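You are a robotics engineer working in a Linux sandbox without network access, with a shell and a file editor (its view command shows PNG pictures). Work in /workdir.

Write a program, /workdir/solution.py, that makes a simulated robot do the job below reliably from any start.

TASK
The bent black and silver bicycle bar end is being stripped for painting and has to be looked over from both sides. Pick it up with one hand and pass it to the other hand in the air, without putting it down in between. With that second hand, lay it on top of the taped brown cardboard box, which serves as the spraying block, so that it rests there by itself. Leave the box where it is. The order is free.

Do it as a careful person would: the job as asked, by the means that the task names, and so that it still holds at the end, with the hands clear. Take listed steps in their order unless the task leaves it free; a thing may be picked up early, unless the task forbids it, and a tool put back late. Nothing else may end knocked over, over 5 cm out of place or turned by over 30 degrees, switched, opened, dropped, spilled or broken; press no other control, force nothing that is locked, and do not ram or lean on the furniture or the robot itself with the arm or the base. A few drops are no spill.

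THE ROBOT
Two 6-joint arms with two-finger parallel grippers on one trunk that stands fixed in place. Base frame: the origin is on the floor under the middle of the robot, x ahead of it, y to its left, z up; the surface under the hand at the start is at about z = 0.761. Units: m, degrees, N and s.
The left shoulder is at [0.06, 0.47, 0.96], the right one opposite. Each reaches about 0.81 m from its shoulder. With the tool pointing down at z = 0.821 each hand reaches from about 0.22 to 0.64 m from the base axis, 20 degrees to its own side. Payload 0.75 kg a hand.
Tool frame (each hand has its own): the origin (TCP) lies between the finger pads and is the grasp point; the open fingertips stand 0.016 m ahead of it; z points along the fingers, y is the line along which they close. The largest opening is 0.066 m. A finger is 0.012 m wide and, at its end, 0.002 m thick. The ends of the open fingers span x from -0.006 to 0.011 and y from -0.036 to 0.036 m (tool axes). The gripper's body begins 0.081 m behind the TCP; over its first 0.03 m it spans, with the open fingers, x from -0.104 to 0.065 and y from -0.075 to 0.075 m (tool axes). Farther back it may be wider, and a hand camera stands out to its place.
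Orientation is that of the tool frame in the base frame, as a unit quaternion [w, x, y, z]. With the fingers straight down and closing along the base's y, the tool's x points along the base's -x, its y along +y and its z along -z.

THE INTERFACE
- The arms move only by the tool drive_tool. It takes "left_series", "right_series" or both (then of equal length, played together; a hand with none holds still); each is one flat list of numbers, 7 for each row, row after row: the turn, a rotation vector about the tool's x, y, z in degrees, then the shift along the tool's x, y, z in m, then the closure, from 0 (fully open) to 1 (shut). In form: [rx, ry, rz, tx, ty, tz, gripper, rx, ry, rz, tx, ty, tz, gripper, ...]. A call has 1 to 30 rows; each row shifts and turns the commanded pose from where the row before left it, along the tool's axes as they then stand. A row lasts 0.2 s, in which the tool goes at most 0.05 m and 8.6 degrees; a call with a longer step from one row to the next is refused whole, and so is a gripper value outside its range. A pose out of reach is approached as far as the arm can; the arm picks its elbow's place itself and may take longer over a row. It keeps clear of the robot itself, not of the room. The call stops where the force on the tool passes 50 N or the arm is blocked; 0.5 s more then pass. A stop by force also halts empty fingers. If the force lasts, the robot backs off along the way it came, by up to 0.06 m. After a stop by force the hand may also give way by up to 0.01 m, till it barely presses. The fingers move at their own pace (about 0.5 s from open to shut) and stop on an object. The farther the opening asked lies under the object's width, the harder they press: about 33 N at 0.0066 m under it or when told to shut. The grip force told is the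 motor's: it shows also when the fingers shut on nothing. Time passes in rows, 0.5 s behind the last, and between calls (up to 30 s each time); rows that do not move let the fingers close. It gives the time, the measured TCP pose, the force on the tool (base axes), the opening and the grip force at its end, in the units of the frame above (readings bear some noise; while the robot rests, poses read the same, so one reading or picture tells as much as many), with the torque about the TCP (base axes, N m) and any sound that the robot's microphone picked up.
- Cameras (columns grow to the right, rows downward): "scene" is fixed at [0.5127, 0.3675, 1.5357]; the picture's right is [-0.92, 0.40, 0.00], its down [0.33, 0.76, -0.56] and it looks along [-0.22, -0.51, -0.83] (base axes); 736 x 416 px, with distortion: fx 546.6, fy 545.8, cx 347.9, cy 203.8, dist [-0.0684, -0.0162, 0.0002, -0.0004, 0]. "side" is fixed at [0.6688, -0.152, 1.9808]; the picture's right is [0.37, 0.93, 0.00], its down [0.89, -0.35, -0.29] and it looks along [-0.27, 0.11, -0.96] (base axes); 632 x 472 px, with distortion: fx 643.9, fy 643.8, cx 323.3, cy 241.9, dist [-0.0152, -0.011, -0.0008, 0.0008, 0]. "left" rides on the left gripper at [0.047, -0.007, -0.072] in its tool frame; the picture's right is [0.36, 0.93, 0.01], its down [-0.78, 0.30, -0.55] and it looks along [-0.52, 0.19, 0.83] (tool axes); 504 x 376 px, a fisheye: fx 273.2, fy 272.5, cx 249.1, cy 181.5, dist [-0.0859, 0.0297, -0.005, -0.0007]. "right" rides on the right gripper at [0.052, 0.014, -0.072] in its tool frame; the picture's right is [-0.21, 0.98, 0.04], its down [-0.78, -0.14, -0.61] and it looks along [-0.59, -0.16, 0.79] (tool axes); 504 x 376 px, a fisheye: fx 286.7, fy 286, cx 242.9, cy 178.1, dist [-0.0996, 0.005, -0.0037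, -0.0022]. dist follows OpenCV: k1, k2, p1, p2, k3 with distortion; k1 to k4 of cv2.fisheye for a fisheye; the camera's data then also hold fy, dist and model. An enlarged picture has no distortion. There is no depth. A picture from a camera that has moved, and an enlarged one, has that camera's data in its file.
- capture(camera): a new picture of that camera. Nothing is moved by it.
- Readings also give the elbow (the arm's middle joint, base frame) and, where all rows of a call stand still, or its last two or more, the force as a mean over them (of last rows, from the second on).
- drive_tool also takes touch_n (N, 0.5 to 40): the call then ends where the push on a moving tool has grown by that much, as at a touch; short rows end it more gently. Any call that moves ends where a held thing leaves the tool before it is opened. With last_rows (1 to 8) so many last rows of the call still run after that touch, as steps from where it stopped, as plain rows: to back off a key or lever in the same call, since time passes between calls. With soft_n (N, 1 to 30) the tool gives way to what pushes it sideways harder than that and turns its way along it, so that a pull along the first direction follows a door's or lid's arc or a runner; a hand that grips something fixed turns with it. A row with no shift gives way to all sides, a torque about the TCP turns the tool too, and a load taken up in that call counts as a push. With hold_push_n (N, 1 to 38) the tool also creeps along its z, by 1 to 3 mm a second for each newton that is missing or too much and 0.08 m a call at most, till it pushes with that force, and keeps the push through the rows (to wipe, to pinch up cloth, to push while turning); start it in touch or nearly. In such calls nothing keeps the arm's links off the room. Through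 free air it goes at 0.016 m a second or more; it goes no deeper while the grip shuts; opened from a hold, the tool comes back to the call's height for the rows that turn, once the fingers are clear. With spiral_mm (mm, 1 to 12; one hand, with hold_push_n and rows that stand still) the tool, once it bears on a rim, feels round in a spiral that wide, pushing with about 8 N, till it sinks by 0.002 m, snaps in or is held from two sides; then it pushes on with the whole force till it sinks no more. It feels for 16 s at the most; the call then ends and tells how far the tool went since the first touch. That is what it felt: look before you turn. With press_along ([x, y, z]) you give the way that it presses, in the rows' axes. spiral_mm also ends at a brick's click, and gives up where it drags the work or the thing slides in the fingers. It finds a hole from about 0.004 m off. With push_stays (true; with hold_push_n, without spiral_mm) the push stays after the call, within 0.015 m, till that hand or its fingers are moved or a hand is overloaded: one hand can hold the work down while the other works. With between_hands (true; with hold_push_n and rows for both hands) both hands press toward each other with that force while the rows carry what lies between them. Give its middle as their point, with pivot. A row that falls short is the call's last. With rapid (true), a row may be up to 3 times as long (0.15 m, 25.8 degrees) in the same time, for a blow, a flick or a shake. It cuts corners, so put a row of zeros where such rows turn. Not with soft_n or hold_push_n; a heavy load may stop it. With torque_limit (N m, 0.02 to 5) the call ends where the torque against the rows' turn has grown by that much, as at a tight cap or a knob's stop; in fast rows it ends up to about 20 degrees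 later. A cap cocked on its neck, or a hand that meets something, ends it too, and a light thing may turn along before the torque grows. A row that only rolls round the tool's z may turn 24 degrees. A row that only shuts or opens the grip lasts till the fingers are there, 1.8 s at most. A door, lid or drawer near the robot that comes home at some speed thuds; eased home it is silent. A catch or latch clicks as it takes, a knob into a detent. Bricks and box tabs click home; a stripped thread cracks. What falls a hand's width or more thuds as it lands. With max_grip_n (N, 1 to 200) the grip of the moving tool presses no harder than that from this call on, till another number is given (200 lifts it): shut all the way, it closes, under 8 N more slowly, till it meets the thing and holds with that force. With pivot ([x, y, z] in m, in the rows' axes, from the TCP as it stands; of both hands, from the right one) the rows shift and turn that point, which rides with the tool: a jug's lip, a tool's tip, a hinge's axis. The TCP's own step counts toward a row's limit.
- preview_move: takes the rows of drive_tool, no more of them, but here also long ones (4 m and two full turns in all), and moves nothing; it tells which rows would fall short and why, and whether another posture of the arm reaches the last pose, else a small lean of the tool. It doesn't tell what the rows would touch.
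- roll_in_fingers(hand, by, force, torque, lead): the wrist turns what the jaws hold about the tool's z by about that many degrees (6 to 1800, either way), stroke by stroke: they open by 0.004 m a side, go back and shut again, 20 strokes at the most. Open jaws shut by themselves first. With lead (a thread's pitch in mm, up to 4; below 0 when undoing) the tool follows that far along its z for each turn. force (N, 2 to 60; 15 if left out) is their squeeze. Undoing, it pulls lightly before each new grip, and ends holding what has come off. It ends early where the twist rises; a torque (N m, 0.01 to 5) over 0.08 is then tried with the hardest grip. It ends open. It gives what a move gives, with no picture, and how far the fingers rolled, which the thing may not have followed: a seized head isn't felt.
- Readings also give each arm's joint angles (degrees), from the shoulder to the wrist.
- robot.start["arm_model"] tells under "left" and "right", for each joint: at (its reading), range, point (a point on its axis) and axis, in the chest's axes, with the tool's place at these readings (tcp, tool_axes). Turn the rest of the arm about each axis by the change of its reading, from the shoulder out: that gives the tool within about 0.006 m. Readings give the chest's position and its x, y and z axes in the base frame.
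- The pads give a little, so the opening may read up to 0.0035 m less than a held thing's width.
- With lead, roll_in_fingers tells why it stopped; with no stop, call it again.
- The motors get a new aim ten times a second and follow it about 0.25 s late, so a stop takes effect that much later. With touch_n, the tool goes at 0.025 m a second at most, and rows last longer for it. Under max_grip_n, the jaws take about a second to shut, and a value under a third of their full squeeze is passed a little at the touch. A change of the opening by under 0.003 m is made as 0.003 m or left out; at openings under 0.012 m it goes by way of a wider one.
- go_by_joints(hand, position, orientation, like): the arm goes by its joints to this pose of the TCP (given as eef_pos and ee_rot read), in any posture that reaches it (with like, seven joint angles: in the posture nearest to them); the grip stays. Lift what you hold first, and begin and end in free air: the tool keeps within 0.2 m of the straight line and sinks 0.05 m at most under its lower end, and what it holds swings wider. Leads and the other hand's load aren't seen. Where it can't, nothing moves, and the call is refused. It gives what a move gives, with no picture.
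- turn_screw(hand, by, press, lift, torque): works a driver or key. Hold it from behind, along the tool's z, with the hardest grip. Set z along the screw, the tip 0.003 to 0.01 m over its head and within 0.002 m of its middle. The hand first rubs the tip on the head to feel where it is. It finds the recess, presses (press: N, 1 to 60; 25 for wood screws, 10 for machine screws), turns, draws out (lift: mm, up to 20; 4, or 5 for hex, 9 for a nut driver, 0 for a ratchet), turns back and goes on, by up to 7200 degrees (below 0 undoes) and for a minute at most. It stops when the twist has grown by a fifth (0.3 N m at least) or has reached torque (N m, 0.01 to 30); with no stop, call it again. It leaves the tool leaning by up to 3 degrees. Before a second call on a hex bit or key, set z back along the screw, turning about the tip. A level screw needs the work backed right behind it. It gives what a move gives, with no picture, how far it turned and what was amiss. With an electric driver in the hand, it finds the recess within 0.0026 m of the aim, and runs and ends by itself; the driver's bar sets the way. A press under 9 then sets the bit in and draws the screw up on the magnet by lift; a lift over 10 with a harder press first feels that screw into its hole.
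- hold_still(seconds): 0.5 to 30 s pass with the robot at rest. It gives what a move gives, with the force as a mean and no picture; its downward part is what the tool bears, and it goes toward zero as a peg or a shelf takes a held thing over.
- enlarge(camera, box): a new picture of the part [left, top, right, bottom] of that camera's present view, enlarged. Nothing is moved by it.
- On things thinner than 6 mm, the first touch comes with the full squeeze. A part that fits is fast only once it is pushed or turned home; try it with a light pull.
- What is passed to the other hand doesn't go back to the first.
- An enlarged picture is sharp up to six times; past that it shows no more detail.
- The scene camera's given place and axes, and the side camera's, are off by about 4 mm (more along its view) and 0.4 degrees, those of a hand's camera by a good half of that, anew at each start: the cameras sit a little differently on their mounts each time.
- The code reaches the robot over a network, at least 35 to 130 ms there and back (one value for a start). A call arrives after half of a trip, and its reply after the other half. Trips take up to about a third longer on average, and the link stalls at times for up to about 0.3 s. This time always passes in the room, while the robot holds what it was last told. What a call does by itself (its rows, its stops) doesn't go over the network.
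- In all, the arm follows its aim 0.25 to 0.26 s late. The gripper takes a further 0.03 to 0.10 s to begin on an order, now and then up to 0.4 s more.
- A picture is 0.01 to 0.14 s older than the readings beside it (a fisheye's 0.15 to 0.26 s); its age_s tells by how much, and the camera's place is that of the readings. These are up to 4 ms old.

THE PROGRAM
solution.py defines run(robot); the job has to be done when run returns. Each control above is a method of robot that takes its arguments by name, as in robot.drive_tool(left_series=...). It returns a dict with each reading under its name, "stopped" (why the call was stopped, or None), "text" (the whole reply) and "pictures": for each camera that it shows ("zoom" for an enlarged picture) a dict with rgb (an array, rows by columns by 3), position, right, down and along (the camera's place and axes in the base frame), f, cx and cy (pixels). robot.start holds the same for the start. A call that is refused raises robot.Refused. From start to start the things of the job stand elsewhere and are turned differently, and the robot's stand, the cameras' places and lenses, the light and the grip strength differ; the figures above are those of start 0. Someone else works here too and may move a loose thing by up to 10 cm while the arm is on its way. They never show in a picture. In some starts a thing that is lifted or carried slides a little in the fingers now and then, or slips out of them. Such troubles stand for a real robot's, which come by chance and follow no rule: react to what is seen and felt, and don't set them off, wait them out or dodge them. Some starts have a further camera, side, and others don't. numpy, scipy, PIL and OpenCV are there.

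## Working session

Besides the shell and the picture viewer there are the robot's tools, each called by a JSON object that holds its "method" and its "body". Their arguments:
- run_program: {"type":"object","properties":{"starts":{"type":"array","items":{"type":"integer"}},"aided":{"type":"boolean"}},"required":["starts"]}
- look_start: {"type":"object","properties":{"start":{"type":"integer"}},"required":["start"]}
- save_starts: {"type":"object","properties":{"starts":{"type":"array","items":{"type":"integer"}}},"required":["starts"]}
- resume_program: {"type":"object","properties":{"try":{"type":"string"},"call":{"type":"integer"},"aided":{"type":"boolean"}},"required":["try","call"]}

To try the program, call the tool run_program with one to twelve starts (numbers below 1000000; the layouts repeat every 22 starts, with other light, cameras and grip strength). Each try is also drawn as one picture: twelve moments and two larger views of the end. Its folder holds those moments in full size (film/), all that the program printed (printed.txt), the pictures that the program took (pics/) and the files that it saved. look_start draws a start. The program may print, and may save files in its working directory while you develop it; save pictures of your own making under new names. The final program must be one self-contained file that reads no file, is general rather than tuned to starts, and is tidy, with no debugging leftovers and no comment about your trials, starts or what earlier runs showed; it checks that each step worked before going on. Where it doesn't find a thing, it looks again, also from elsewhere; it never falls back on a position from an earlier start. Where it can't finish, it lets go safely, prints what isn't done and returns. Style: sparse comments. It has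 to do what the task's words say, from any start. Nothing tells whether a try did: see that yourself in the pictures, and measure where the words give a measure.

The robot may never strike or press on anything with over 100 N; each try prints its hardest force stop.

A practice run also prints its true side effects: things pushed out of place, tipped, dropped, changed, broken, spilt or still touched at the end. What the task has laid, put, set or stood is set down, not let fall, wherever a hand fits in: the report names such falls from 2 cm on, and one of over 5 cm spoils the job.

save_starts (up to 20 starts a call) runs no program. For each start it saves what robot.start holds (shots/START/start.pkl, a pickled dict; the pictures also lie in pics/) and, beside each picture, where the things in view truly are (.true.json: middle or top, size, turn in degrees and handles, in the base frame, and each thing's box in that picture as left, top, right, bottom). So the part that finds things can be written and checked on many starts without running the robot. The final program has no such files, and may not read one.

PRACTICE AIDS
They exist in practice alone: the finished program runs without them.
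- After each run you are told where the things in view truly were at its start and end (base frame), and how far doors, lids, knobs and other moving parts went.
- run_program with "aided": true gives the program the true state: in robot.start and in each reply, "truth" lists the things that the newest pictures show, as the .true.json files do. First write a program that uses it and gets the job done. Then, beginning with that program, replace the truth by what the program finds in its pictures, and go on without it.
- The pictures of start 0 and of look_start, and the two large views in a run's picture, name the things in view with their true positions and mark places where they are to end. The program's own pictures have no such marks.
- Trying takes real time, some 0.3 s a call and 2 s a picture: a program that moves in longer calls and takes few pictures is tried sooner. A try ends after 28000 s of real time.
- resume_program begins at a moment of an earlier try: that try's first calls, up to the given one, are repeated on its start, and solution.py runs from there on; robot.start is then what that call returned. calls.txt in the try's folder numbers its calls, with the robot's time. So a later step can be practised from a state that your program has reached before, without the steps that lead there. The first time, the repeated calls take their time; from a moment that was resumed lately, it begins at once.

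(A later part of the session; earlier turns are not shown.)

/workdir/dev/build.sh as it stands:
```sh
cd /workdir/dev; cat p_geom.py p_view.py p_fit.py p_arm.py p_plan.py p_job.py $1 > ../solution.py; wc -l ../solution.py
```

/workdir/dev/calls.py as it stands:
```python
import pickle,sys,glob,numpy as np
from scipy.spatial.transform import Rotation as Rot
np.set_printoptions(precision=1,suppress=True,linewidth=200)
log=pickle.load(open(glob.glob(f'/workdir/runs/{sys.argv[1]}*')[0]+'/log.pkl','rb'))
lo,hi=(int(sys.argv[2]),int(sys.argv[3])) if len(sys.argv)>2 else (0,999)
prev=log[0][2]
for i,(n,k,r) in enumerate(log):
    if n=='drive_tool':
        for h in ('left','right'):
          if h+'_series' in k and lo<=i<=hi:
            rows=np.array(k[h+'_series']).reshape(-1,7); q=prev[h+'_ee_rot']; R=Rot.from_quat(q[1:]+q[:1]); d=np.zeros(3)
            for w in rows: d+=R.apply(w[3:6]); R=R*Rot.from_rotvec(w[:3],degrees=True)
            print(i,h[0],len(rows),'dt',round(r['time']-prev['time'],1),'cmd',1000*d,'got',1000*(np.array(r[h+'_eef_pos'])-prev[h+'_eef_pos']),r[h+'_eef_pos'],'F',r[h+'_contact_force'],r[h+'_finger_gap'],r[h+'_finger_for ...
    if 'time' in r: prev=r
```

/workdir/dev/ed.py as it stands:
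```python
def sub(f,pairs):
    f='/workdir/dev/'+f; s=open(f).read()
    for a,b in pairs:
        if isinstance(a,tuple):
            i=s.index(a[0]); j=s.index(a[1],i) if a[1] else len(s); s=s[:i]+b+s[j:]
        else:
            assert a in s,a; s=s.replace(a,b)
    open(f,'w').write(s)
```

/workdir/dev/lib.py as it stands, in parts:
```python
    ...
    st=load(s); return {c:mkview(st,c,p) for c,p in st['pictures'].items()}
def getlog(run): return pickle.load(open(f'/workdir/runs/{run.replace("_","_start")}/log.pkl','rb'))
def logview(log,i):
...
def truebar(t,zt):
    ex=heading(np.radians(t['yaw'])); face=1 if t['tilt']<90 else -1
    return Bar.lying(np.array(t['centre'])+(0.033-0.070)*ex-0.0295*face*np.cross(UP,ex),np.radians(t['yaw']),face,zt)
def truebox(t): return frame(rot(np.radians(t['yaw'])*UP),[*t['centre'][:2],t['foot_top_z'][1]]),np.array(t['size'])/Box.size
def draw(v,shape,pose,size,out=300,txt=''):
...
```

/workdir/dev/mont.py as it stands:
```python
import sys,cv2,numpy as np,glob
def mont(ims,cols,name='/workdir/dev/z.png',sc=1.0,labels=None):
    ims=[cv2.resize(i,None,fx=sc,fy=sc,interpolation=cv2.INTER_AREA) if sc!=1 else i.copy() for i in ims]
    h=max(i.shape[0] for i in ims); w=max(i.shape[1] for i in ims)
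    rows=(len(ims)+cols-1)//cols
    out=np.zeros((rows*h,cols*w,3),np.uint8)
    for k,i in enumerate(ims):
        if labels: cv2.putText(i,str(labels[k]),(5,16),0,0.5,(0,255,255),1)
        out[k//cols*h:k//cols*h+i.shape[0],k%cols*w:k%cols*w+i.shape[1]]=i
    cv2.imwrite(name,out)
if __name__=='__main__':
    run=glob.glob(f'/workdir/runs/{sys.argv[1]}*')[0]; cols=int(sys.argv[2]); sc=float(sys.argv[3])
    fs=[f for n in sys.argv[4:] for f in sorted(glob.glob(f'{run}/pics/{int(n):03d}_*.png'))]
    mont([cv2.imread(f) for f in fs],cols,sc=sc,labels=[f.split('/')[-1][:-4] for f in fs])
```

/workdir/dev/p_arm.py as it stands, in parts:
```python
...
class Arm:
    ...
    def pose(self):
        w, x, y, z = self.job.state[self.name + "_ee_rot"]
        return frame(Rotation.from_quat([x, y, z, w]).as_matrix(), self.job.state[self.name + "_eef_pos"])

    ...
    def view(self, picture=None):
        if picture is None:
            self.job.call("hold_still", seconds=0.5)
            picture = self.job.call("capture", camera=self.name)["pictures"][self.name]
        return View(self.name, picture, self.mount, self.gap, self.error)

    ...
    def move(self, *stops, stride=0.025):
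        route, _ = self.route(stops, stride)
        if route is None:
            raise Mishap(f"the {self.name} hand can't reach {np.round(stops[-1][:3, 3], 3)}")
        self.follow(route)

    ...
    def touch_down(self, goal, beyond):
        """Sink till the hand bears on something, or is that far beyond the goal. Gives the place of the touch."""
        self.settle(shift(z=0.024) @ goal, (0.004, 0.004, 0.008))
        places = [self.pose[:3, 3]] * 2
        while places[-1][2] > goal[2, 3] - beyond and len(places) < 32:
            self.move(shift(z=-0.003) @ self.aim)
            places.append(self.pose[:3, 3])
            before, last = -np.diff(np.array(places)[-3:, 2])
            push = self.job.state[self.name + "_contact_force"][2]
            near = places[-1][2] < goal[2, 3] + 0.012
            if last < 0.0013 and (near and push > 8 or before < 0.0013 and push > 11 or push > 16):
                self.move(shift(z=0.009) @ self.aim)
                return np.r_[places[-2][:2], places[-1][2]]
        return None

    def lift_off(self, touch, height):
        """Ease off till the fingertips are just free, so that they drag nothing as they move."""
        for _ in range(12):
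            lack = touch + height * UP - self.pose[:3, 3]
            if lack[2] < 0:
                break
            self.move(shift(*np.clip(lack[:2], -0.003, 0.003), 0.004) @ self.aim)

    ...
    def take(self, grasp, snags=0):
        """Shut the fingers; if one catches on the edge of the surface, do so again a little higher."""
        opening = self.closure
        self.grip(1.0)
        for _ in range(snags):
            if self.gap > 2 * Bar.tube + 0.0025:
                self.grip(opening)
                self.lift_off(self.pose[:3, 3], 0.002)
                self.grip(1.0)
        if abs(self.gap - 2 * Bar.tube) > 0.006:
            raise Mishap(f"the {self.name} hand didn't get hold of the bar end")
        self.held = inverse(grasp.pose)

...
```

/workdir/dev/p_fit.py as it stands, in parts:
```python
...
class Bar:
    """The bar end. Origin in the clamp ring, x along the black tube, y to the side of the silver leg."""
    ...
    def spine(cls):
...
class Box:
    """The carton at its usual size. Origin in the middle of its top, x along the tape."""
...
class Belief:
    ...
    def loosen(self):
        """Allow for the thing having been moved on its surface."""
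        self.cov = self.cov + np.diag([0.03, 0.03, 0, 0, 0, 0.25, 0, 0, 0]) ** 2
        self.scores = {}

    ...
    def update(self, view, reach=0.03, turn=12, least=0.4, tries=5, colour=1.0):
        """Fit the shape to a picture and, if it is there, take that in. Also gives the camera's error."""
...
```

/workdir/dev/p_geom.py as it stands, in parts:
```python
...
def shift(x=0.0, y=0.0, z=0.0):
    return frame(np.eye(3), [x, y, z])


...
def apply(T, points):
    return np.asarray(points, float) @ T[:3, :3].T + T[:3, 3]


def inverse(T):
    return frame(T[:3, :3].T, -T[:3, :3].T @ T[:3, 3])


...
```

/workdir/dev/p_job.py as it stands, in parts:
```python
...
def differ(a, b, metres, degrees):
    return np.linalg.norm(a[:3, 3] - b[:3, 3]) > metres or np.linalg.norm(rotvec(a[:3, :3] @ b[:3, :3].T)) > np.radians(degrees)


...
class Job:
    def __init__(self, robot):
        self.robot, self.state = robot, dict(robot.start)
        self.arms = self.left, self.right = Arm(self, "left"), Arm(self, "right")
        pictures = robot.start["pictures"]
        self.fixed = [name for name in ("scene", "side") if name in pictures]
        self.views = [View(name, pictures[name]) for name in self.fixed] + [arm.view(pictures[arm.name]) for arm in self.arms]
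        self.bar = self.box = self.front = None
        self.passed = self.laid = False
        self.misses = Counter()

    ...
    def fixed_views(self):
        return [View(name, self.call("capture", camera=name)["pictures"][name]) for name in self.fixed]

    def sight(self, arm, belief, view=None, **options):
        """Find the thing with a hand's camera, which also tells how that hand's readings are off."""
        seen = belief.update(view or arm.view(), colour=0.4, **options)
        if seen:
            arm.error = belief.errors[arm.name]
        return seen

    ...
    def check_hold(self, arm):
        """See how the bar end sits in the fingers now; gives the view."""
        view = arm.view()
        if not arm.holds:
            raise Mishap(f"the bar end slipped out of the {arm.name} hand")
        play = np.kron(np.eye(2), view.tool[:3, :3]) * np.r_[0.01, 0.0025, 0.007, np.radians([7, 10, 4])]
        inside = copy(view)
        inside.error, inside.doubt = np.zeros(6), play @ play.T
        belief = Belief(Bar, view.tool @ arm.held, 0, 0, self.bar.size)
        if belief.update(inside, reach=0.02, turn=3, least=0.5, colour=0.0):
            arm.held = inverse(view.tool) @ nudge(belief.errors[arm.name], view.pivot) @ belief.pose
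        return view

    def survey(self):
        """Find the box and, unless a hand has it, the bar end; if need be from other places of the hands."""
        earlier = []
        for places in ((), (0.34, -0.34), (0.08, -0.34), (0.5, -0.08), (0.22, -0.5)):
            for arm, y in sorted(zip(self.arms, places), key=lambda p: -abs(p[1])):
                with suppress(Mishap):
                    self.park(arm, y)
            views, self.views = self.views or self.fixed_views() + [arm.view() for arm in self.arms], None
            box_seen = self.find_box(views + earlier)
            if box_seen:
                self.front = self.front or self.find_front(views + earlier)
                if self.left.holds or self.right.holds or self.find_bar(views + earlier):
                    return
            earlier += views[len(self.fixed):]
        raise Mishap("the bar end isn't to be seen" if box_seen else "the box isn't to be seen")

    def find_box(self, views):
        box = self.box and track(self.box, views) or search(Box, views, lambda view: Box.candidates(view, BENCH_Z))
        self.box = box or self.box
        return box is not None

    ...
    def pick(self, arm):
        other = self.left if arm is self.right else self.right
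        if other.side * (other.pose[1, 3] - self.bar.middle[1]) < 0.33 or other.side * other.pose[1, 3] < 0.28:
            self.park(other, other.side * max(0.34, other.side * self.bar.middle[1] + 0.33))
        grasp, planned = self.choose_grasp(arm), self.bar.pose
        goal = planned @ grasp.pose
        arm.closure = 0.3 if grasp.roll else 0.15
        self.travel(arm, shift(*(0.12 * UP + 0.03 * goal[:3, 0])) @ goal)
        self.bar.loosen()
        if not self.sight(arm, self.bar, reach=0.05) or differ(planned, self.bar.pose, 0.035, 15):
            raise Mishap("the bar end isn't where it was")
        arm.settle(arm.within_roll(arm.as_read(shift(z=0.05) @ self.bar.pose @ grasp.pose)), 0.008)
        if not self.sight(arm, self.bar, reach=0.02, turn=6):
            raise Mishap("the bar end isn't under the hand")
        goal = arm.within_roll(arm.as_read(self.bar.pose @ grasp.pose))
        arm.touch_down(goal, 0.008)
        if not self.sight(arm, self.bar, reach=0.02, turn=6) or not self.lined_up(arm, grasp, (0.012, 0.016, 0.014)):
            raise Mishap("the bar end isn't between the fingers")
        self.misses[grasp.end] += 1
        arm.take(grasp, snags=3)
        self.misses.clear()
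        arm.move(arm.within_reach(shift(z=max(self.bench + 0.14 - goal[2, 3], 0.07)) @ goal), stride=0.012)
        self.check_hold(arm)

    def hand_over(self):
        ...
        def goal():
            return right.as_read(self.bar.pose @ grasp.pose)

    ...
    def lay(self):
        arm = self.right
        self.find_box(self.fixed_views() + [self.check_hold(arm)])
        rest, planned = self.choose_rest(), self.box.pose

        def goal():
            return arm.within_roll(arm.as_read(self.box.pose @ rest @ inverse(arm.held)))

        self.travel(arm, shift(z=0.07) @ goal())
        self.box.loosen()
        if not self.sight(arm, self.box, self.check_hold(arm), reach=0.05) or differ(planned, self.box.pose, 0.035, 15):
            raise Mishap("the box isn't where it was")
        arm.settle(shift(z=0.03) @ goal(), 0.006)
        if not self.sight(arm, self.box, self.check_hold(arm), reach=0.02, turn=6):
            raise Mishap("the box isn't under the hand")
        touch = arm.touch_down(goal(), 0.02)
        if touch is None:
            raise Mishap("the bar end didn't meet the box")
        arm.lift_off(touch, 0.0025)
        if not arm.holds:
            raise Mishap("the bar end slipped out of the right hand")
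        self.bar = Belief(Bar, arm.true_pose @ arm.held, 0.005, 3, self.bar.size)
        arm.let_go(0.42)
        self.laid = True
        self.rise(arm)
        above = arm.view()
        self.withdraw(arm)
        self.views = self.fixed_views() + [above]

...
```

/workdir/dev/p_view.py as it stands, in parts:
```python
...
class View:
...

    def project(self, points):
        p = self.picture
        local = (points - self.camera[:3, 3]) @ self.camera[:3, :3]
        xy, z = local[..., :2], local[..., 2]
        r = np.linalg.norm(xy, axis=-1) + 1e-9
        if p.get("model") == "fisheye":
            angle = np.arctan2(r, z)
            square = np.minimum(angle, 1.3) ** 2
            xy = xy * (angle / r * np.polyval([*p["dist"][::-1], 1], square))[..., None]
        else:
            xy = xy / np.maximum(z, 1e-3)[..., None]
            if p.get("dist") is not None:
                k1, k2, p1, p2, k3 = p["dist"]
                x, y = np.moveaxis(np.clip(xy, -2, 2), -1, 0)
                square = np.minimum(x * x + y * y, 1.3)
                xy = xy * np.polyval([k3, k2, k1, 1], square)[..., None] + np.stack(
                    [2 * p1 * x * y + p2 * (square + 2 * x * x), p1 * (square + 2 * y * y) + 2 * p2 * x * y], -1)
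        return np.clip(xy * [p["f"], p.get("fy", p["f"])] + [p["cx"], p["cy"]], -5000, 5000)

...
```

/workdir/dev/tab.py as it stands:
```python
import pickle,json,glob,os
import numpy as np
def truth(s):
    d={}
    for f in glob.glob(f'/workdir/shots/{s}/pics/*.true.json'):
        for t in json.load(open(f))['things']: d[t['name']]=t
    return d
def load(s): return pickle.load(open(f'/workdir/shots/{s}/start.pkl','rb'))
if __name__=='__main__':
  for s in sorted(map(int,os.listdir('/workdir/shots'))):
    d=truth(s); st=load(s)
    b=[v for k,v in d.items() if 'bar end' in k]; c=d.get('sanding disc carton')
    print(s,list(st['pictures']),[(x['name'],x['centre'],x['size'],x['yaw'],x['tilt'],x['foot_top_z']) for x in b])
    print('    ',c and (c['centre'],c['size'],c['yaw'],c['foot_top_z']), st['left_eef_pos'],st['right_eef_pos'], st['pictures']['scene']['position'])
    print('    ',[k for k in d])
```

{"method": "run_program", "body": {"starts": [11,1,2,8,4,6], "aided": true}}

```text
start 11: the program ran to its end; ended at 120 s after 82 calls; force stops 0; side effects: none; picture: runs/011_start11/film.png
truly, at the start (base frame, m): left bar end middle [0.413, -0.075, 0.78], turned 153.0 degrees; sanding disc carton middle [0.513, -0.284, 0.802], turned -2.0 degrees; pinch bolt middle [0.506, -0.091, 0.786], turned 153.0 degrees; polishing mop middle [0.563, 0.076, 0.788], turned -51.0 degrees; hand brush middle [0.423, -0.499, 0.804], turned -7.0 degrees; filter door middle [0.646, -0.427, 0.967], turned to 0.0 degrees (shut 0.0, open 110.0); hex key middle [0.576, 0.23, 0.768], turned -68.0 degrees; extractor switch middle [0.616, -0.542, 1.055], turned to -0.0 degrees (shut 0.0, open 50.0); filter cartridge middle [0.704, -0.441, 0.947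], turned -97.0 degrees; dust drawer middle [0.683, -0.439, 0.837], slid to 0.0 (shut 0.0, open 0.09)
truly, at the end (base frame, m): left bar end middle [0.517, -0.269, 0.852], turned 9.0 degrees; sanding disc carton middle [0.511, -0.285, 0.802], turned -2.0 degrees; pinch bolt middle [0.433, -0.312, 0.858], turned 9.0 degrees; filter door middle [0.646, -0.427, 0.967], turned to 0.0 degrees (shut 0.0, open 110.0); filter cartridge middle [0.704, -0.441, 0.947], turned -97.0 degrees; hand brush middle [0.423, -0.499, 0.804], turned -7.0 degrees; extractor switch middle [0.616, -0.542, 1.055], turned to -0.0 degrees (shut 0.0, open 50.0); dust drawer middle [0.683, -0.439, 0.837], slid to 0.0 (shut 0.0, open 0.09); hex key middle [0.576, 0.23, 0.768], turned -68.0 degrees; bar of polishing compound middle [0.58, 0.419, 0.778], turned -49.0 degrees; polishing mop middle [0.563, 0.076, 0.788], turned -51.0 degrees; aluminium angle middle [0.747, -0.429, 1.266], turned -101.0 degrees; table crank middle [0.837, -0.221, 0.82], turned to -0.0 degrees (shut 0.0, open 8000.0); steel tube middle [0.813, -0.382, 1.213], turned -97.0 degrees; dark red tube middle [0.821, -0.356, 1.212], turned -97.0 degrees; thin alloy rod middle [0.828, -0.34, 1.212], turned -97.0 degrees
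truly, parts that move: filter door turns from 0 (shut) to 110 (open) degrees: 0 at the start, 0 to 0 on the way, 0 at the end; extractor switch turns from 0 (shut) to 50 (open) degrees: -0 at the start, -0 to -0 on the way, -0 at the end; dust drawer slides from 0 (shut) to 90 (open) mm: 0 at the start, 0 to 0 on the way, 0 at the end; table crank turns from 0 (shut) to 8000 (open) degrees: -0 at the start, -0 to -0 on the way, -0 at the end
Done:

start 1: the program ran to its end; ended at 109 s after 75 calls; force stops 0; side effects: none; picture: runs/011_start1/film.png
truly, at the start (base frame, m): left bar end middle [0.448, 0.142, 0.778], turned 114.0 degrees; sanding disc carton middle [0.536, -0.153, 0.799], turned -29.0 degrees; hex key middle [0.573, 0.195, 0.766], turned -113.0 degrees; bar of polishing compound middle [0.529, 0.334, 0.776], turned -22.0 degrees; polishing mop middle [0.638, 0.117, 0.786], turned -83.0 degrees; filter door middle [0.658, -0.318, 0.965], turned to 0.0 degrees (shut 0.0, open 110.0); hand brush middle [0.457, -0.438, 0.802], turned 6.0 degrees; filter cartridge middle [0.718, -0.319, 0.945], turned -84.0 degrees
truly, at the end (base frame, m): left bar end middle [0.538, -0.171, 0.85], turned 111.0 degrees; sanding disc carton middle [0.536, -0.153, 0.799], turned -29.0 degrees; hand brush middle [0.457, -0.438, 0.802], turned 6.0 degrees; bar of polishing compound middle [0.529, 0.334, 0.776], turned -22.0 degrees; pinch bolt middle [0.597, -0.245, 0.856], turned 111.0 degrees; filter door middle [0.658, -0.318, 0.965], turned to 0.0 degrees (shut 0.0, open 110.0); hex key middle [0.573, 0.195, 0.766], turned -113.0 degrees; extractor switch middle [0.655, -0.437, 1.052], turned to -0.0 degrees (shut 0.0, open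 50.0); sanding block middle [0.566, 0.466, 0.778], turned 8.0 degrees; filter cartridge middle [0.718, -0.319, 0.945], turned -84.0 degrees; dust drawer middle [0.697, -0.322, 0.835], slid to 0.0 (shut 0.0, open 0.09); polishing mop middle [0.638, 0.117, 0.786], turned -83.0 degrees
truly, parts that move: filter door turns from 0 (shut) to 110 (open) degrees: 0 at the start, 0 to 0 on the way, 0 at the end; extractor switch turns from 0 (shut) to 50 (open) degrees: -0 at the start, -0 to -0 on the way, -0 at the end; dust drawer slides from 0 (shut) to 90 (open) mm: 0 at the start, 0 to 0 on the way, 0 at the end; table vice screw turns from -634 (shut) to 2336 (open) degrees: 0 at the start, 0 to 0 on the way, 0 at the end; table crank turns from 0 (shut) to 8000 (open) degrees: -0 at the start, -0 to -0 on the way, -0 at the end; drill table slides from 0 (shut) to 200 (open) mm: -0 at the start, -0 to -0 on the way, -0 at the end; table vice jaw slides from -7 (shut) to 26 (open) mm: 0 at the start, 0 to 0 on the way, 0 at the end
Done:

start 2: the program ran to its end; ended at 101 s after 74 calls; force stops 0; side effects: none; picture: runs/011_start2/film.png
truly, at the start (base frame, m): left bar end middle [0.464, 0.149, 0.775], turned -48.0 degrees; sanding disc carton middle [0.317, -0.055, 0.795], turned 95.0 degrees; filter door middle [0.559, -0.209, 0.963], turned to 0.0 degrees (shut 0.0, open 110.0); pinch bolt middle [0.382, 0.196, 0.782], turned -48.0 degrees; extractor switch middle [0.541, -0.327, 1.05], turned to -0.0 degrees (shut 0.0, open 50.0); hand brush middle [0.345, -0.303, 0.8], turned -1.0 degrees; filter cartridge middle [0.619, -0.218, 0.943], turned -91.0 degrees; dust drawer middle [0.598, -0.218, 0.833], slid to 0.0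 (shut 0.0, open 0.09); polishing mop middle [0.512, 0.312, 0.784], turned -150.0 degrees; dark red tube middle [0.726, -0.122, 1.208], turned -91.0 degrees; hex key middle [0.499, 0.413, 0.764], turned -33.0 degrees; thin alloy rod middle [0.732, -0.105, 1.207], turned -91.0 degrees
truly, at the end (base frame, m): left bar end middle [0.324, -0.047, 0.843], turned -135.0 degrees; sanding disc carton middle [0.317, -0.055, 0.795], turned 95.0 degrees; hand brush middle [0.345, -0.303, 0.8], turned -1.0 degrees; extractor switch middle [0.541, -0.327, 1.05], turned to -0.0 degrees (shut 0.0, open 50.0); filter door middle [0.559, -0.209, 0.963], turned to 0.0 degrees (shut 0.0, open 110.0); polishing mop middle [0.512, 0.312, 0.784], turned -150.0 degrees; pinch bolt middle [0.368, 0.037, 0.849], turned -135.0 degrees; filter cartridge middle [0.619, -0.218, 0.943], turned -91.0 degrees; hex key middle [0.499, 0.413, 0.764], turned -33.0 degrees; steel plate middle [0.375, -0.511, 0.764], turned -133.0 degrees; dust drawer middle [0.598, -0.218, 0.833], slid to 0.0 (shut 0.0, open 0.09); alloy bar middle [0.272, -0.528, 0.765], turned -73.0 degrees; drill plug middle [0.611, -0.519, 0.876], turned -91.0 degrees; lab beaker middle [0.262, -0.69, 0.809], turned -106.0 degrees
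truly, parts that move: filter door turns from 0 (shut) to 110 (open) degrees: 0 at the start, 0 to 0 on the way, 0 at the end; extractor switch turns from 0 (shut) to 50 (open) degrees: -0 at the start, -0 to -0 on the way, -0 at the end; dust drawer slides from 0 (shut) to 90 (open) mm: 0 at the start, 0 to 0 on the way, 0 at the end; table crank turns from 0 (shut) to 8000 (open) degrees: -0 at the start, -0 to -0 on the way, -0 at the end; table vice screw turns from -634 (shut) to 2336 (open) degrees: 0 at the start, 0 to 0 on the way, 0 at the end; drill table slides from 0 (shut) to 200 (open) mm: -0 at the start, -0 to -0 on the way, -0 at the end
Done:

start 8: the program ran to its end; ended at 114 s after 75 calls; force stops 0; side effects: none; picture: runs/011_start8/film.png
truly, at the start (base frame, m): left bar end middle [0.495, 0.095, 0.772], turned -29.0 degrees; sanding disc carton middle [0.378, -0.116, 0.794], turned -162.0 degrees; pinch bolt middle [0.402, 0.114, 0.779], turned -29.0 degrees; hand brush middle [0.381, -0.243, 0.797], turned -4.0 degrees; filter door middle [0.6, -0.159, 0.96], turned to 0.0 degrees (shut 0.0, open 110.0); extractor switch middle [0.576, -0.276, 1.047], turned to -0.0 degrees (shut 0.0, open 50.0); polishing mop middle [0.543, 0.271, 0.781], turned -93.0 degrees; dust drawer middle [0.638, -0.169, 0.83], slid to 0.0 (shut 0.0, open 0.09)
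truly, at the end (base frame, m): left bar end middle [0.387, -0.126, 0.845], turned -154.0 degrees; sanding disc carton middle [0.376, -0.117, 0.794], turned -162.0 degrees; hand brush middle [0.381, -0.243, 0.797], turned -4.0 degrees; extractor switch middle [0.576, -0.276, 1.047], turned to -0.0 degrees (shut 0.0, open 50.0); alloy bar middle [0.316, -0.467, 0.762], turned -62.0 degrees; pinch bolt middle [0.455, -0.061, 0.851], turned -154.0 degrees; filter door middle [0.6, -0.159, 0.96], turned to 0.0 degrees (shut 0.0, open 110.0); polishing mop middle [0.543, 0.271, 0.781], turned -93.0 degrees; hex key middle [0.547, 0.379, 0.761], turned -37.0 degrees; steel plate middle [0.446, -0.513, 0.761], turned -90.0 degrees; lab beaker middle [0.312, -0.602, 0.806], turned -150.0 degrees; dust drawer middle [0.638, -0.169, 0.83], slid to 0.0 (shut 0.0, open 0.09); lid middle [0.331, -0.713, 0.994], turned -137.0 degrees; bar of polishing compound middle [0.588, 0.534, 0.771], turned -118.0 degrees; white spirit bottle middle [0.331, -0.713, 0.88], turned -137.0 degrees
truly, parts that move: filter door turns from 0 (shut) to 110 (open) degrees: 0 at the start, 0 to 0 on the way, 0 at the end; extractor switch turns from 0 (shut) to 50 (open) degrees: -0 at the start, -0 to -0 on the way, -0 at the end; dust drawer slides from 0 (shut) to 90 (open) mm: 0 at the start, 0 to 0 on the way, 0 at the end; table crank turns from 0 (shut) to 8000 (open) degrees: -0 at the start, -0 to -0 on the way, -0 at the end; table vice screw turns from -634 (shut) to 2336 (open) degrees: 0 at the start, 0 to 0 on the way, 0 at the end
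Done:

start 4: the program ran to its end; ended at 93 s after 71 calls; force stops 0; side effects: none; picture: runs/011_start4/film.png
truly, at the start (base frame, m): left bar end middle [0.428, 0.015, 0.765], turned -71.0 degrees; sanding disc carton middle [0.413, -0.195, 0.785], turned 59.0 degrees; pinch bolt middle [0.372, 0.09, 0.771], turned -71.0 degrees; filter door middle [0.578, -0.348, 0.952], turned to 0.0 degrees (shut 0.0, open 110.0); extractor switch middle [0.556, -0.465, 1.039], turned to -0.0 degrees (shut 0.0, open 50.0); hand brush middle [0.361, -0.436, 0.789], turned -3.0 degrees; dust drawer middle [0.617, -0.358, 0.822], slid to 0.0 (shut 0.0, open 0.09); hex key middle [0.497, 0.296, 0.753], turned -83.0 degrees; polishing mop middle [0.59, 0.21, 0.773], turned -129.0 degrees; steel tube middle [0.742, -0.292, 1.198], turned -93.0 degrees; dark red tube middle [0.747, -0.265, 1.197], turned -93.0 degrees; thin alloy rod middle [0.754, -0.248, 1.196], turned -93.0 degrees; table crank middle [0.754, -0.129, 0.805], turned to -0.0 degrees (shut 0.0, open 8000.0)
truly, at the end (base frame, m): left bar end middle [0.419, -0.199, 0.834], turned -112.0 degrees; sanding disc carton middle [0.413, -0.195, 0.785], turned 59.0 degrees; hand brush middle [0.361, -0.436, 0.789], turned -3.0 degrees; filter door middle [0.578, -0.348, 0.952], turned to 0.0 degrees (shut 0.0, open 110.0); pinch bolt middle [0.426, -0.105, 0.84], turned -112.0 degrees; hex key middle [0.497, 0.296, 0.753], turned -83.0 degrees; extractor switch middle [0.556, -0.465, 1.039], turned to -0.0 degrees (shut 0.0, open 50.0); dust drawer middle [0.617, -0.358, 0.822], slid to 0.0 (shut 0.0, open 0.09); polishing mop middle [0.59, 0.21, 0.773], turned -129.0 degrees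; alloy bar middle [0.288, -0.668, 0.754], turned -95.0 degrees
truly, parts that move: filter door turns from 0 (shut) to 110 (open) degrees: 0 at the start, 0 to 0 on the way, 0 at the end; extractor switch turns from 0 (shut) to 50 (open) degrees: -0 at the start, -0 to -0 on the way, -0 at the end; dust drawer slides from 0 (shut) to 90 (open) mm: 0 at the start, 0 to 0 on the way, 0 at the end; table crank turns from 0 (shut) to 8000 (open) degrees: -0 at the start, -0 to -0 on the way, -0 at the end; table vice screw turns from -634 (shut) to 2336 (open) degrees: 0 at the start, 0 to 0 on the way, 0 at the end
Done:

start 6: the program ran to its end; ended at 118 s after 98 calls; force stops 0; side effects: none; picture: runs/011_start6/film.png
truly, at the start (base frame, m): left bar end middle [0.403, 0.176, 0.777], turned -178.0 degrees; sanding disc carton middle [0.44, -0.114, 0.799], turned 64.0 degrees; polishing mop middle [0.614, 0.241, 0.786], turned -49.0 degrees; hex key middle [0.602, 0.368, 0.765], turned -119.0 degrees; filter door middle [0.612, -0.352, 0.964], turned to 0.0 degrees (shut 0.0, open 110.0); hand brush middle [0.393, -0.434, 0.802], turned -4.0 degrees; bar of polishing compound middle [0.617, 0.499, 0.775], turned -53.0 degrees; dust drawer middle [0.65, -0.362, 0.835], slid to 0.0 (shut 0.0, open 0.09)
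truly, at the end (base frame, m): left bar end middle [0.438, -0.136, 0.85], turned -166.0 degrees; sanding disc carton middle [0.435, -0.115, 0.799], turned 63.0 degrees; hand brush middle [0.393, -0.434, 0.802], turned -4.0 degrees; filter door middle [0.612, -0.352, 0.964], turned to 0.0 degrees (shut 0.0, open 110.0); pinch bolt middle [0.518, -0.086, 0.856], turned -166.0 degrees; hex key middle [0.602, 0.368, 0.765], turned -119.0 degrees; dust drawer middle [0.65, -0.362, 0.835], slid to 0.0 (shut 0.0, open 0.09); polishing mop middle [0.614, 0.241, 0.786], turned -49.0 degrees; bar of polishing compound middle [0.617, 0.499, 0.775], turned -53.0 degrees; alloy bar middle [0.314, -0.667, 0.767], turned -42.0 degrees
truly, parts that move: filter door turns from 0 (shut) to 110 (open) degrees: 0 at the start, 0 to 0 on the way, 0 at the end; dust drawer slides from 0 (shut) to 90 (open) mm: 0 at the start, 0 to 0 on the way, 0 at the end; table crank turns from 0 (shut) to 8000 (open) degrees: -0 at the start, -0 to -0 on the way, -0 at the end
Setback: the box isn't where it was
Done:
```

```bash
cd /workdir && sed -n '/== lay/,$p' runs/011_start6/out.txt | cut -c1-160; grep -h -A3 -m1 "touch" runs/011_start11/out.txt | cut -c1-150;  grep -h "took" runs/011_start11/out.txt
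```

```text
42 == lay front 0.560 bench 0.766 t 67
46  fit Bar right ok 0.91 lk 1.0 sh 0.36 err 1 -0 -1 | 2.1 -0.0 -0.8   [0.414 0.032 0.908] yaw -132 tilt 2 T [0.407, 0.041, 0.898] -129.0 1
46  fit Box scene ok 0.84 lk 1.0 sh 1.00 err -0 -0 -0 | -0.0 -0.1 0.0   [ 0.435 -0.114  0.84 ] yaw 65 tilt 0 T [0.44, -0.114, 0.799] 64.0 0
46  fit Box side FAIL 0.47 lk 0.5 sh 1.00 err    [ 0.435 -0.114  0.84 ] yaw 65 tilt 0 T [0.44, -0.114, 0.799] 64.0 0
46  fit Box right ok 0.42 lk 1.0 sh 0.19 err 1 -1 0 | 4.7 -0.5 -5.4   [ 0.433 -0.111  0.839] yaw 65 tilt 0 T [0.44, -0.114, 0.799] 64.0 0
49  fit Bar right ok 0.90 lk 1.0 sh 0.36 err 0 0 -0 | 0.4 0.0 0.0   [ 0.439 -0.124  0.918] yaw -168 tilt 4 T [0.439, -0.112, 0.908] -165.0 6
49  fit Box right ok 0.48 lk 1.0 sh 0.74 err 1 -2 2 | 10.7 3.0 -2.3   [ 0.434 -0.153  0.84 ] yaw 69 tilt 0 T [0.44, -0.114, 0.799] 64.0 0
Setback: the box isn't where it was
50 == survey
56  fit Box scene ok 0.78 lk 1.0 sh 1.00 err 0 1 1 | 0.0 -0.1 -0.0   [ 0.435 -0.116  0.84 ] yaw 65 tilt 0 T [0.44, -0.114, 0.799] 64.0 0
56  fit Box side ok 0.77 lk 1.0 sh 1.00 err 0 0 1 | 0.0 0.0 -0.1   [ 0.435 -0.115  0.84 ] yaw 64 tilt 0 T [0.44, -0.114, 0.799] 64.0 0
56  fit Box left unseen
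56  fit Box right ok 0.58 lk 1.0 sh 0.53 err 1 -4 5 | 2.6 0.3 -3.6   [ 0.434 -0.118  0.841] yaw 64 tilt 0 T [0.44, -0.114, 0.799] 64.0 0
56 == lay front 0.560 bench 0.767 t 77
60  fit Bar right ok 0.90 lk 1.0 sh 0.36 err -0 -0 0 | 0.4 0.5 0.0   [ 0.439 -0.124  0.919] yaw -167 tilt 4 T [0.439, -0.112, 0.909] -165.0 6
60  fit Box scene ok 0.80 lk 1.0 sh 1.00 err 0 0 0 | -0.1 -0.1 -0.0   [ 0.436 -0.114  0.841] yaw 65 tilt 0 T [0.44, -0.114, 0.799] 64.0 0
60  fit Box side ok 0.79 lk 1.0 sh 1.00 err -0 -0 1 | 0.0 0.0 -0.1   [ 0.435 -0.114  0.841] yaw 64 tilt 0 T [0.44, -0.114, 0.799] 64.0 0
60  fit Box right ok 0.58 lk 1.0 sh 0.47 err 3 -1 6 | 3.1 1.0 -3.5   [ 0.438 -0.113  0.843] yaw 64 tilt 0 T [0.44, -0.114, 0.799] 64.0 0
63  fit Bar right ok 0.92 lk 1.0 sh 0.37 err -0 -0 -0 | -0.4 -0.3 0.1   [ 0.445 -0.126  0.922] yaw -168 tilt 9 T [0.441, -0.111, 0.913] -165.0 3
63  fit Box right ok 0.47 lk 1.0 sh 0.72 err 2 -2 2 | 3.8 4.4 -2.6   [ 0.452 -0.123  0.843] yaw 63 tilt 0 T [0.44, -0.114, 0.799] 64.0 0
65   settle right [ 1. -0. -0.] [-0. -0. -1.]
67  fit Bar right ok 0.88 lk 1.0 sh 0.36 err -0 0 0 | 0.6 0.3 -0.1   [ 0.46  -0.139  0.885] yaw -170 tilt 2 T [0.459, -0.126, 0.875] -168.0 4
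67  fit Box right ok 0.83 lk 1.0 sh 0.40 err -6 -9 6 | 4.7 4.6 -2.4   [ 0.443 -0.132  0.843] yaw 63 tilt 0 T [0.44, -0.114, 0.799] 64.0 0
69   settle right [-1. -1.  0.] [ 0. -0. -0.]
88 touch True off [ 4.  1. -8.] right [ 0.38  -0.172  0.854] F [1.0, 2.5, -0.5] gap 0.021 t 107.5
91   liftoff right [ 0.379 -0.173  0.856] F [-2.6, -0.2, -3.5] gap 0.021 t 109.9
98 == survey
98  fit Box scene ok 0.85 lk 1.0 sh 1.00 err -0 0 -0 | -0.0 0.0 -0.0   [ 0.433 -0.117  0.844] yaw 64 tilt 0 T [0.435, -0.115, 0.799] 63.0 0
98  fit Box side ok 0.82 lk 1.0 sh 1.00 err -1 0 -1 | 0.1 0.1 -0.2   [ 0.432 -0.116  0.843] yaw 63 tilt 0 T [0.435, -0.115, 0.799] 63.0 0
98  fit Box right ok 0.79 lk 1.0 sh 0.88 err -3 -7 4 | 2.8 0.7 -2.9   [ 0.437 -0.113  0.843] yaw 63 tilt 0 T [0.435, -0.115, 0.799] 63.0 0
98  fit Bar scene ok 0.73 lk 1.0 sh 1.00 err -0 0 0 | -0.0 0.0 0.0   [ 0.434 -0.137  0.853] yaw -165 tilt 4 T [0.438, -0.136, 0.85] -166.0 4
98  fit Bar side ok 0.71 lk 1.0 sh 1.00 err -1 -0 1 | -0.0 0.0 -0.1   [ 0.432 -0.138  0.853] yaw -165 tilt 5 T [0.438, -0.136, 0.85] -166.0 4
98  fit Bar right ok 0.65 lk 1.0 sh 1.00 err -2 -9 4 | 5.0 1.6 -2.7   [ 0.44  -0.138  0.851] yaw -165 tilt 5 T [0.438, -0.136, 0.85] -166.0 4
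Done: the bar end went from the left hand to the right and rests on the box.
16 touch True off [-1. -0.  4.] left [ 0.345 -0.044  0.775] F [-11.1, 20.5, 2.4] gap 0.056 t 32.8
18  fit Bar left ok 0.73 lk 1.0 sh 0.48 err -0 -1 -1 | 2.9 -1.8 -0.2   [ 0.409 -0.069  0.778] yaw 151 tilt 4 T [0.413, -0.075, 0.78] 153.0 4
24   liftoff left [ 0.344 -0.045  0.786] F [-10.2, 17.1, -0.6] gap 0.0563 t 45.1
25 took ('leg', 0, 0) left [ 0.344 -0.045  0.786] F [-1.6, 0.7, -0.2] gap 0.0209 t 46.5
25 took ('leg', 0, 0) left [ 0.344 -0.045  0.786] F [-1.6, 0.7, -0.2] gap 0.0209 t 46.5
45 took ('ring', 35, 0) right [ 0.435 -0.062  0.891] F [-3.8, -1.2, -1.4] gap 0.0209 t 72.7
```

View /workdir/runs/011_start6/film.png

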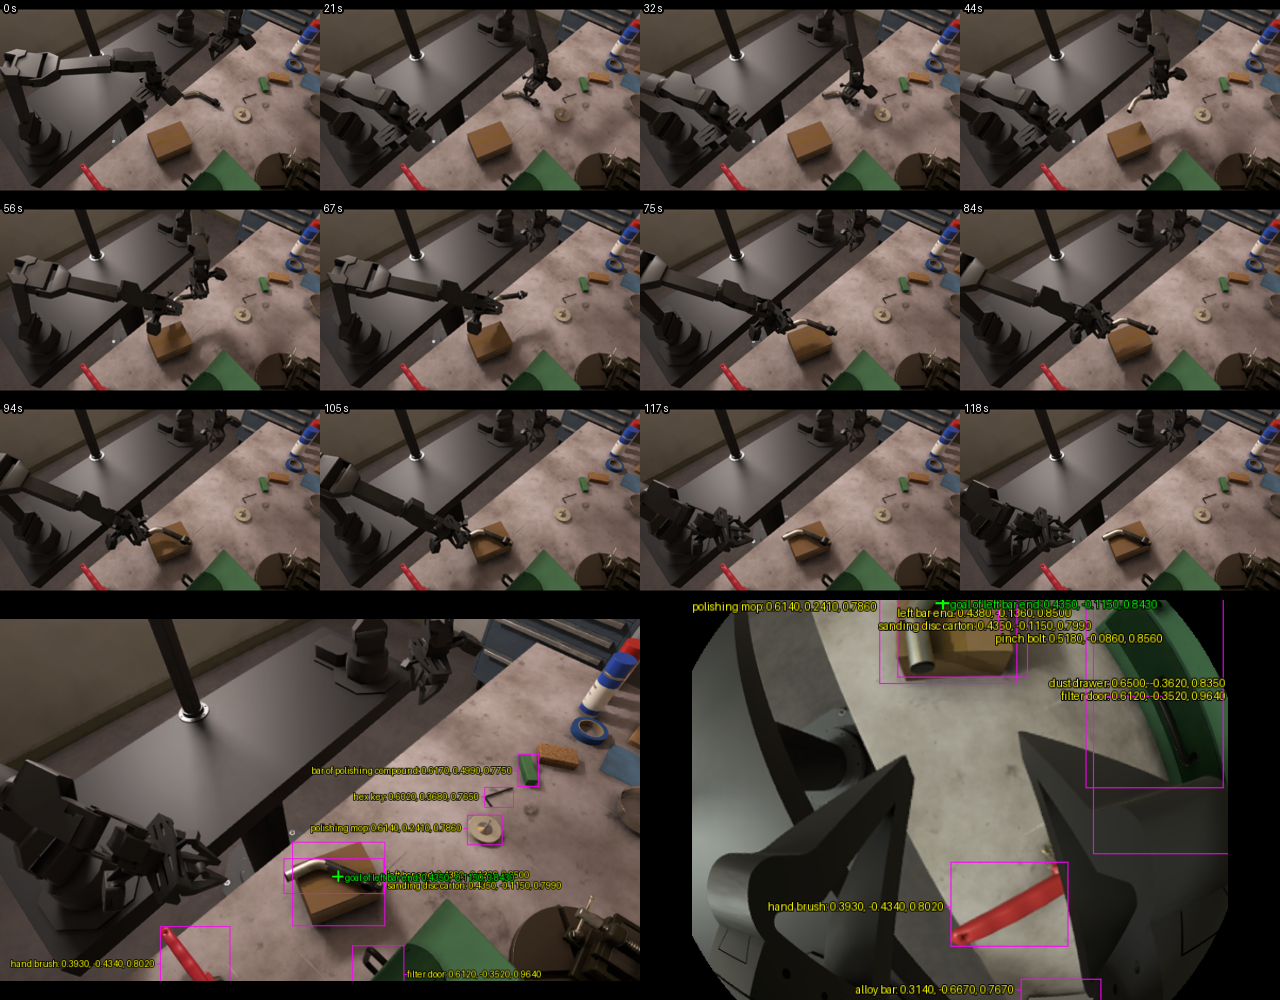

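```bash
cd /workdir/dev && python calls.py 011_start11 13 26; python calls.py 011_start6 83 93; python - <<'E'
import cv2
im=cv2.imread('/workdir/runs/011_start6/fits.png'); print(im.shape)
from lib import *
T=[im[r*300:(r+1)*300,c*300:(c+1)*300] for r in range(im.shape[0]//300) for c in range(5)]
mont([T[i] for i in (9,11,12,14,16,18,19,20)],4)
E
```

```text
13 l 1 dt 0.9 cmd [ 0. -0. -3.] got [ 0.4 -0.4 -3.7] [0.3452, -0.0447, 0.7771] F [-5.7, 11.9, 4.0] 0.056 0.1  
14 l 1 dt 0.8 cmd [ 0. -0. -3.] got [-0.2  0.  -2.2] [0.345, -0.0447, 0.7749] F [-12.7, 25.2, 6.5] 0.0554 0.1  
15 l 1 dt 0.8 cmd [ 0. -0. -3.] got [ 0.1 -0.1 -0.1] [0.3451, -0.0448, 0.7748] F [-9.0, 17.3, 9.4] 0.0551 0.0  
16 l 1 dt 0.8 cmd [-0.1  0.1  9. ] got [-0.3  0.3  0.2] [0.3448, -0.0445, 0.775] F [-11.1, 20.5, 2.4] 0.056 0.1  
19 l 3 dt 6.7 cmd [0. 0. 0.] got [-2.4  2.   1.1] [0.3423, -0.0424, 0.7761] F [-15.4, 27.7, 6.2] 0.0374 33.2  
20 l 3 dt 1.4 cmd [0. 0. 0.] got [ 1.2 -2.5  1.8] [0.3435, -0.0449, 0.7779] F [-12.9, 23.0, 4.1] 0.0563 0.1  
21 l 1 dt 0.8 cmd [-0.  0.  4.] got [-0.2  0.2  0. ] [0.3433, -0.0447, 0.7779] F [-8.1, 14.2, 0.0] 0.0563 0.1  
22 l 1 dt 0.8 cmd [ 0.2 -0.2  4. ] got [-0.5  0.8  0. ] [0.3428, -0.0439, 0.7779] F [-4.2, 6.3, -1.9] 0.0563 0.1  
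23 l 1 dt 0.8 cmd [ 0.7 -1.   4. ] got [-0.5  0.2  1.9] [0.3423, -0.0437, 0.7798] F [-8.4, 14.5, -1.5] 0.0563 0.0  
24 l 1 dt 0.8 cmd [ 1.2 -1.2  4. ] got [ 2.  -1.5  6. ] [0.3443, -0.0452, 0.7858] F [-10.2, 17.1, -0.6] 0.0563 0.0  
25 l 3 dt 1.4 cmd [0. 0. 0.] got [0.1 0.1 0. ] [0.3444, -0.0451, 0.7858] F [-1.6, 0.7, -0.2] 0.0209 33.1  
26 l 11 dt 2.9 cmd [ -5.   11.5 120.4] got [ -6.6  13.3 103.2] [0.3378, -0.0318, 0.889] F [-0.1, 0.9, -8.8] 0.0209 33.1  
83 r 1 dt 0.8 cmd [ 0.  0. -3.] got [ 0.5  0.5 -2.4] [0.3793, -0.1719, 0.8596] F [0.1, -0.3, 2.7] 0.021 32.7  
84 r 1 dt 0.8 cmd [ 0.  0. -3.] got [ 0.4 -0.1 -1.5] [0.3797, -0.172, 0.8581] F [0.5, -0.3, 3.0] 0.021 32.9  
85 r 1 dt 0.8 cmd [ 0.   0.1 -3. ] got [ 0.4 -0.2 -2.4] [0.3801, -0.1722, 0.8557] F [0.3, 0.7, 4.5] 0.021 32.8  
86 r 1 dt 0.8 cmd [ 0.   0.1 -3. ] got [ 0.6  0.1 -2.2] [0.3807, -0.1721, 0.8535] F [-1.3, -1.6, 5.2] 0.021 33.4  
87 r 1 dt 0.8 cmd [ 0.   0.1 -3. ] got [ 1.   0.6 -1.1] [0.3817, -0.1715, 0.8524] F [-2.9, -6.0, 9.3] 0.021 32.9  
88 r 1 dt 0.8 cmd [-0.1 -0.2  9. ] got [-1.3 -1.   1.1] [0.3804, -0.1725, 0.8535] F [1.0, 2.5, -0.5] 0.021 33.1  
89 r 1 dt 0.8 cmd [0.3 0.3 4. ] got [-1.1 -1.2  0.8] [0.3793, -0.1737, 0.8543] F [3.9, 5.3, -2.7] 0.021 33.0  
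90 r 1 dt 0.8 cmd [1.4 1.6 4. ] got [-0.5 -0.4  0.5] [0.3788, -0.1741, 0.8548] F [-0.7, 1.5, -2.9] 0.021 32.6  
91 r 1 dt 0.8 cmd [1.9 2.  4. ] got [0.3 0.9 0.9] [0.3791, -0.1732, 0.8557] F [-2.6, -0.2, -3.5] 0.021 32.7  
92 r 3 dt 1.4 cmd [0. 0. 0.] got [1. 0. 1.] [0.3801, -0.1732, 0.8567] F [2.7, 0.8, -1.7] 0.0378 0.1  
93 r 12 dt 3.0 cmd [ -6.6  -9.1 136. ] got [ -7.8  -8.6 130.2] [0.3723, -0.1818, 0.9869] F [1.0, 1.9, -10.2] 0.0379 0.0  
(1500, 1500, 3)
```

View /workdir/dev/z.png

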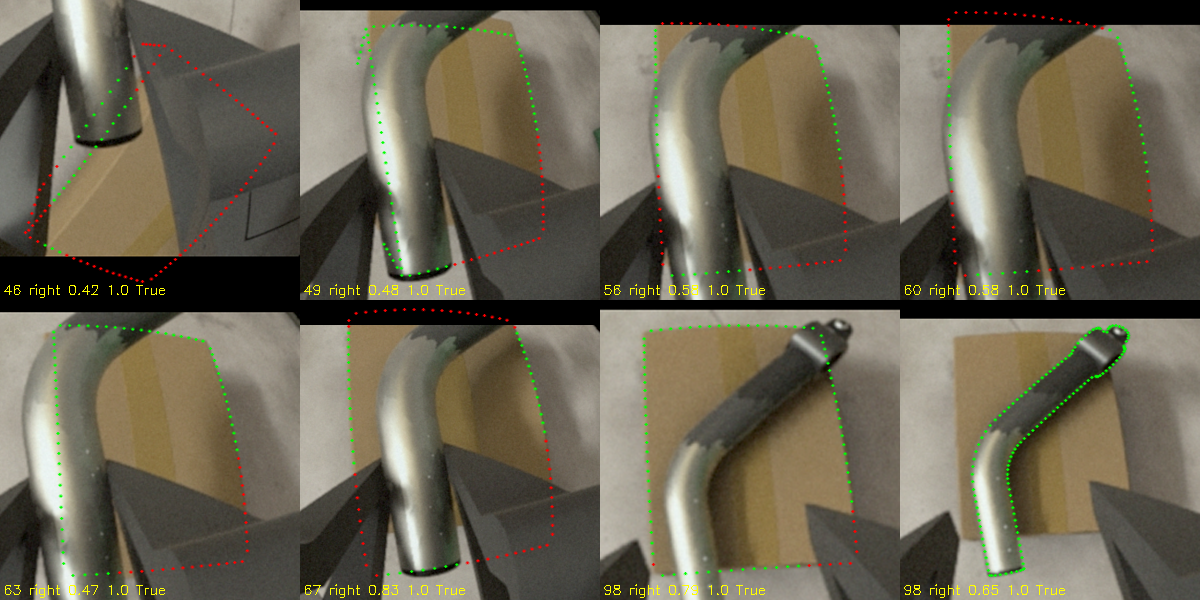

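```bash
cd /workdir/dev && python - <<'E'
from ed import sub
sub('p_view.py',[('''    def project(self, points):''','''    def hide(self, centres, radius):
        radii = self.picture["f"] * radius / np.linalg.norm(centres - self.camera[:3, 3], axis=1)
        for (col, row), size in zip(self.project(centres), radii):
            cv2.circle(self.free, (int(col), int(row)), int(size), 0, -1)

    def project(self, points):''')])
sub('p_arm.py',[
('''            if lack[2] < 0:
                break
            self.move(shift(*np.clip(lack[:2], -0.003, 0.003), 0.004) @ self.aim)''','''            if lack[2] < 0.0007:
                break
            self.move(shift(*np.clip(lack[:2], -0.002, 0.002), min(lack[2] + 0.001, 0.004)) @ self.aim)'''),
('''        opening = self.closure
''','''        opening, start = self.closure, self.pose[:3, 3]
'''),
('''        for _ in range(snags):''','''        for snag in range(snags):'''),
('self.lift_off(self.pose[:3, 3], 0.002)','self.lift_off(start, 0.0035 + 0.0025 * snag)'),
])
sub('p_job.py',[
('''"""See how the bar end sits in the fingers now; gives the view."""''','''"""See how the bar end sits in the fingers now; gives the view, with the bar end masked out."""'''),
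('''@ belief.pose
        return view''','''@ belief.pose
        view.hide(apply(view.tool @ arm.held, Bar.spine()[0]), Bar.tube + 0.002)
        view.hide(apply(view.tool @ arm.held, [[0, 0, 0], [Bar.lug_at / 2, 0, 0]]), Bar.ring + 0.005)
        return view'''),
('''            views, self.views = self.views or self.fixed_views() + [arm.view() for arm in self.arms], None
''','''            views = self.views or self.fixed_views() + [self.check_hold(a) if a.holds else a.view() for a in self.arms]
            self.views = None
'''),
('''        self.box.loosen()
        if not self.sight(arm, self.box, self.check_hold(arm), reach=0.05) or differ(planned, self.box.pose, 0.035, 15):''','''        view = self.check_hold(arm)
        self.find_box(self.fixed_views() + [view])
        if not self.sight(arm, self.box, view) or differ(planned, self.box.pose, 0.035, 15):'''),
('''        self.find_box(self.fixed_views() + [self.check_hold(arm)])
        rest''','''        self.check_hold(arm)
        rest'''),
('arm.lift_off(touch, 0.0025)','arm.lift_off(touch, 0.003)'),
('touch = arm.touch_down(goal(), 0.02)','touch = arm.touch_down(goal(), 0.025)'),
])
E
cat > ev.py <<'E'
from lib import *
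import re
for d in sorted(glob.glob(f'/workdir/runs/{sys.argv[1]}_start*')):
    log=pickle.load(open(d+'/log.pkl','rb')); out=open(d+'/out.txt').read()
    T0={t['name']:t for t in log[0][2].get('truth') or []}; T=dict(T0); s=d.split('/')[-1]+' '+('side' if 'side' in log[0][2]['pictures'] else '----')
    for n,k,r in log:
        if r.get('pictures'): T.update({t['name']:t for t in r.get('truth') or []})
    if T0:
        c=T['sanding disc carton']; B,S=truebox(c); G=inverse(B)@truebar(T['left bar end'],c['foot_top_z'][1])
        m=lambda P:np.round(1000*((S*Box.size/2)[:2]-np.abs(apply(G,P)[...,:2])).min(-1))
        s+=f' feet {m(Bar.feet)} com {m(Bar.middle)} boxmoved {1000*np.linalg.norm(np.subtract(c["centre"],T0["sanding disc carton"]["centre"])):.0f}'
    F=max(np.linalg.norm(r[h+'_contact_force']) for n,k,r in log if 'time' in r for h in ('left','right'))
    print(s,f'F {F:.0f}','took',' '.join(a.replace(' ','')+b for a,b in re.findall(r"took (\(.*?\)).*gap 0(\S+)",out)),'touch',re.findall(r'touch (\w).*?off \[.*?(\S+)\]',out).__repr__().replace("'",'').replace(' ',''),'fail',len(re.findall(r'(left|right) FAIL',out)),'sb',out.count('Setback'),[r['heard'] for n,k,r in log if r.get('heard')])
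E
sh build.sh p_log.py; python ev.py 011
```

```text
1209 ../solution.py
011_start1 side feet [-1. 20. 32.] com 50.0 boxmoved 0 F 30 took ('ring',5,0).02 ('leg',30,-12).0211 touch [(T,6.),(T,-0.)] fail 0 sb 0 []
011_start11 side feet [25. 31. 10.] com 50.0 boxmoved 2 F 32 took ('leg',0,0).0209 ('ring',35,0).0209 touch [(T,4.),(T,-3.)] fail 0 sb 0 []
011_start2 side feet [ 4. 15. 19.] com 55.0 boxmoved 0 F 21 took ('ring',5,0).0187 ('leg',30,-18).0209 touch [(T,4.),(T,8.)] fail 0 sb 0 []
011_start4 side feet [15. 34. 12.] com 42.0 boxmoved 0 F 28 took ('ring',5,0).0202 ('leg',15,0).021 touch [(T,10.),(T,4.)] fail 0 sb 0 []
011_start6 side feet [12. 19.  7.] com 53.0 boxmoved 5 F 23 took ('ring',0,0).0196 ('leg',35,-12).021 touch [(T,2.),(T,-8.)] fail 0 sb 1 []
011_start8 side feet [ 6. 42. 19.] com 49.0 boxmoved 2 F 29 took ('ring',5,0).0196 ('leg',35,-12).0211 touch [(T,7.),(T,9.)] fail 0 sb 0 []
```

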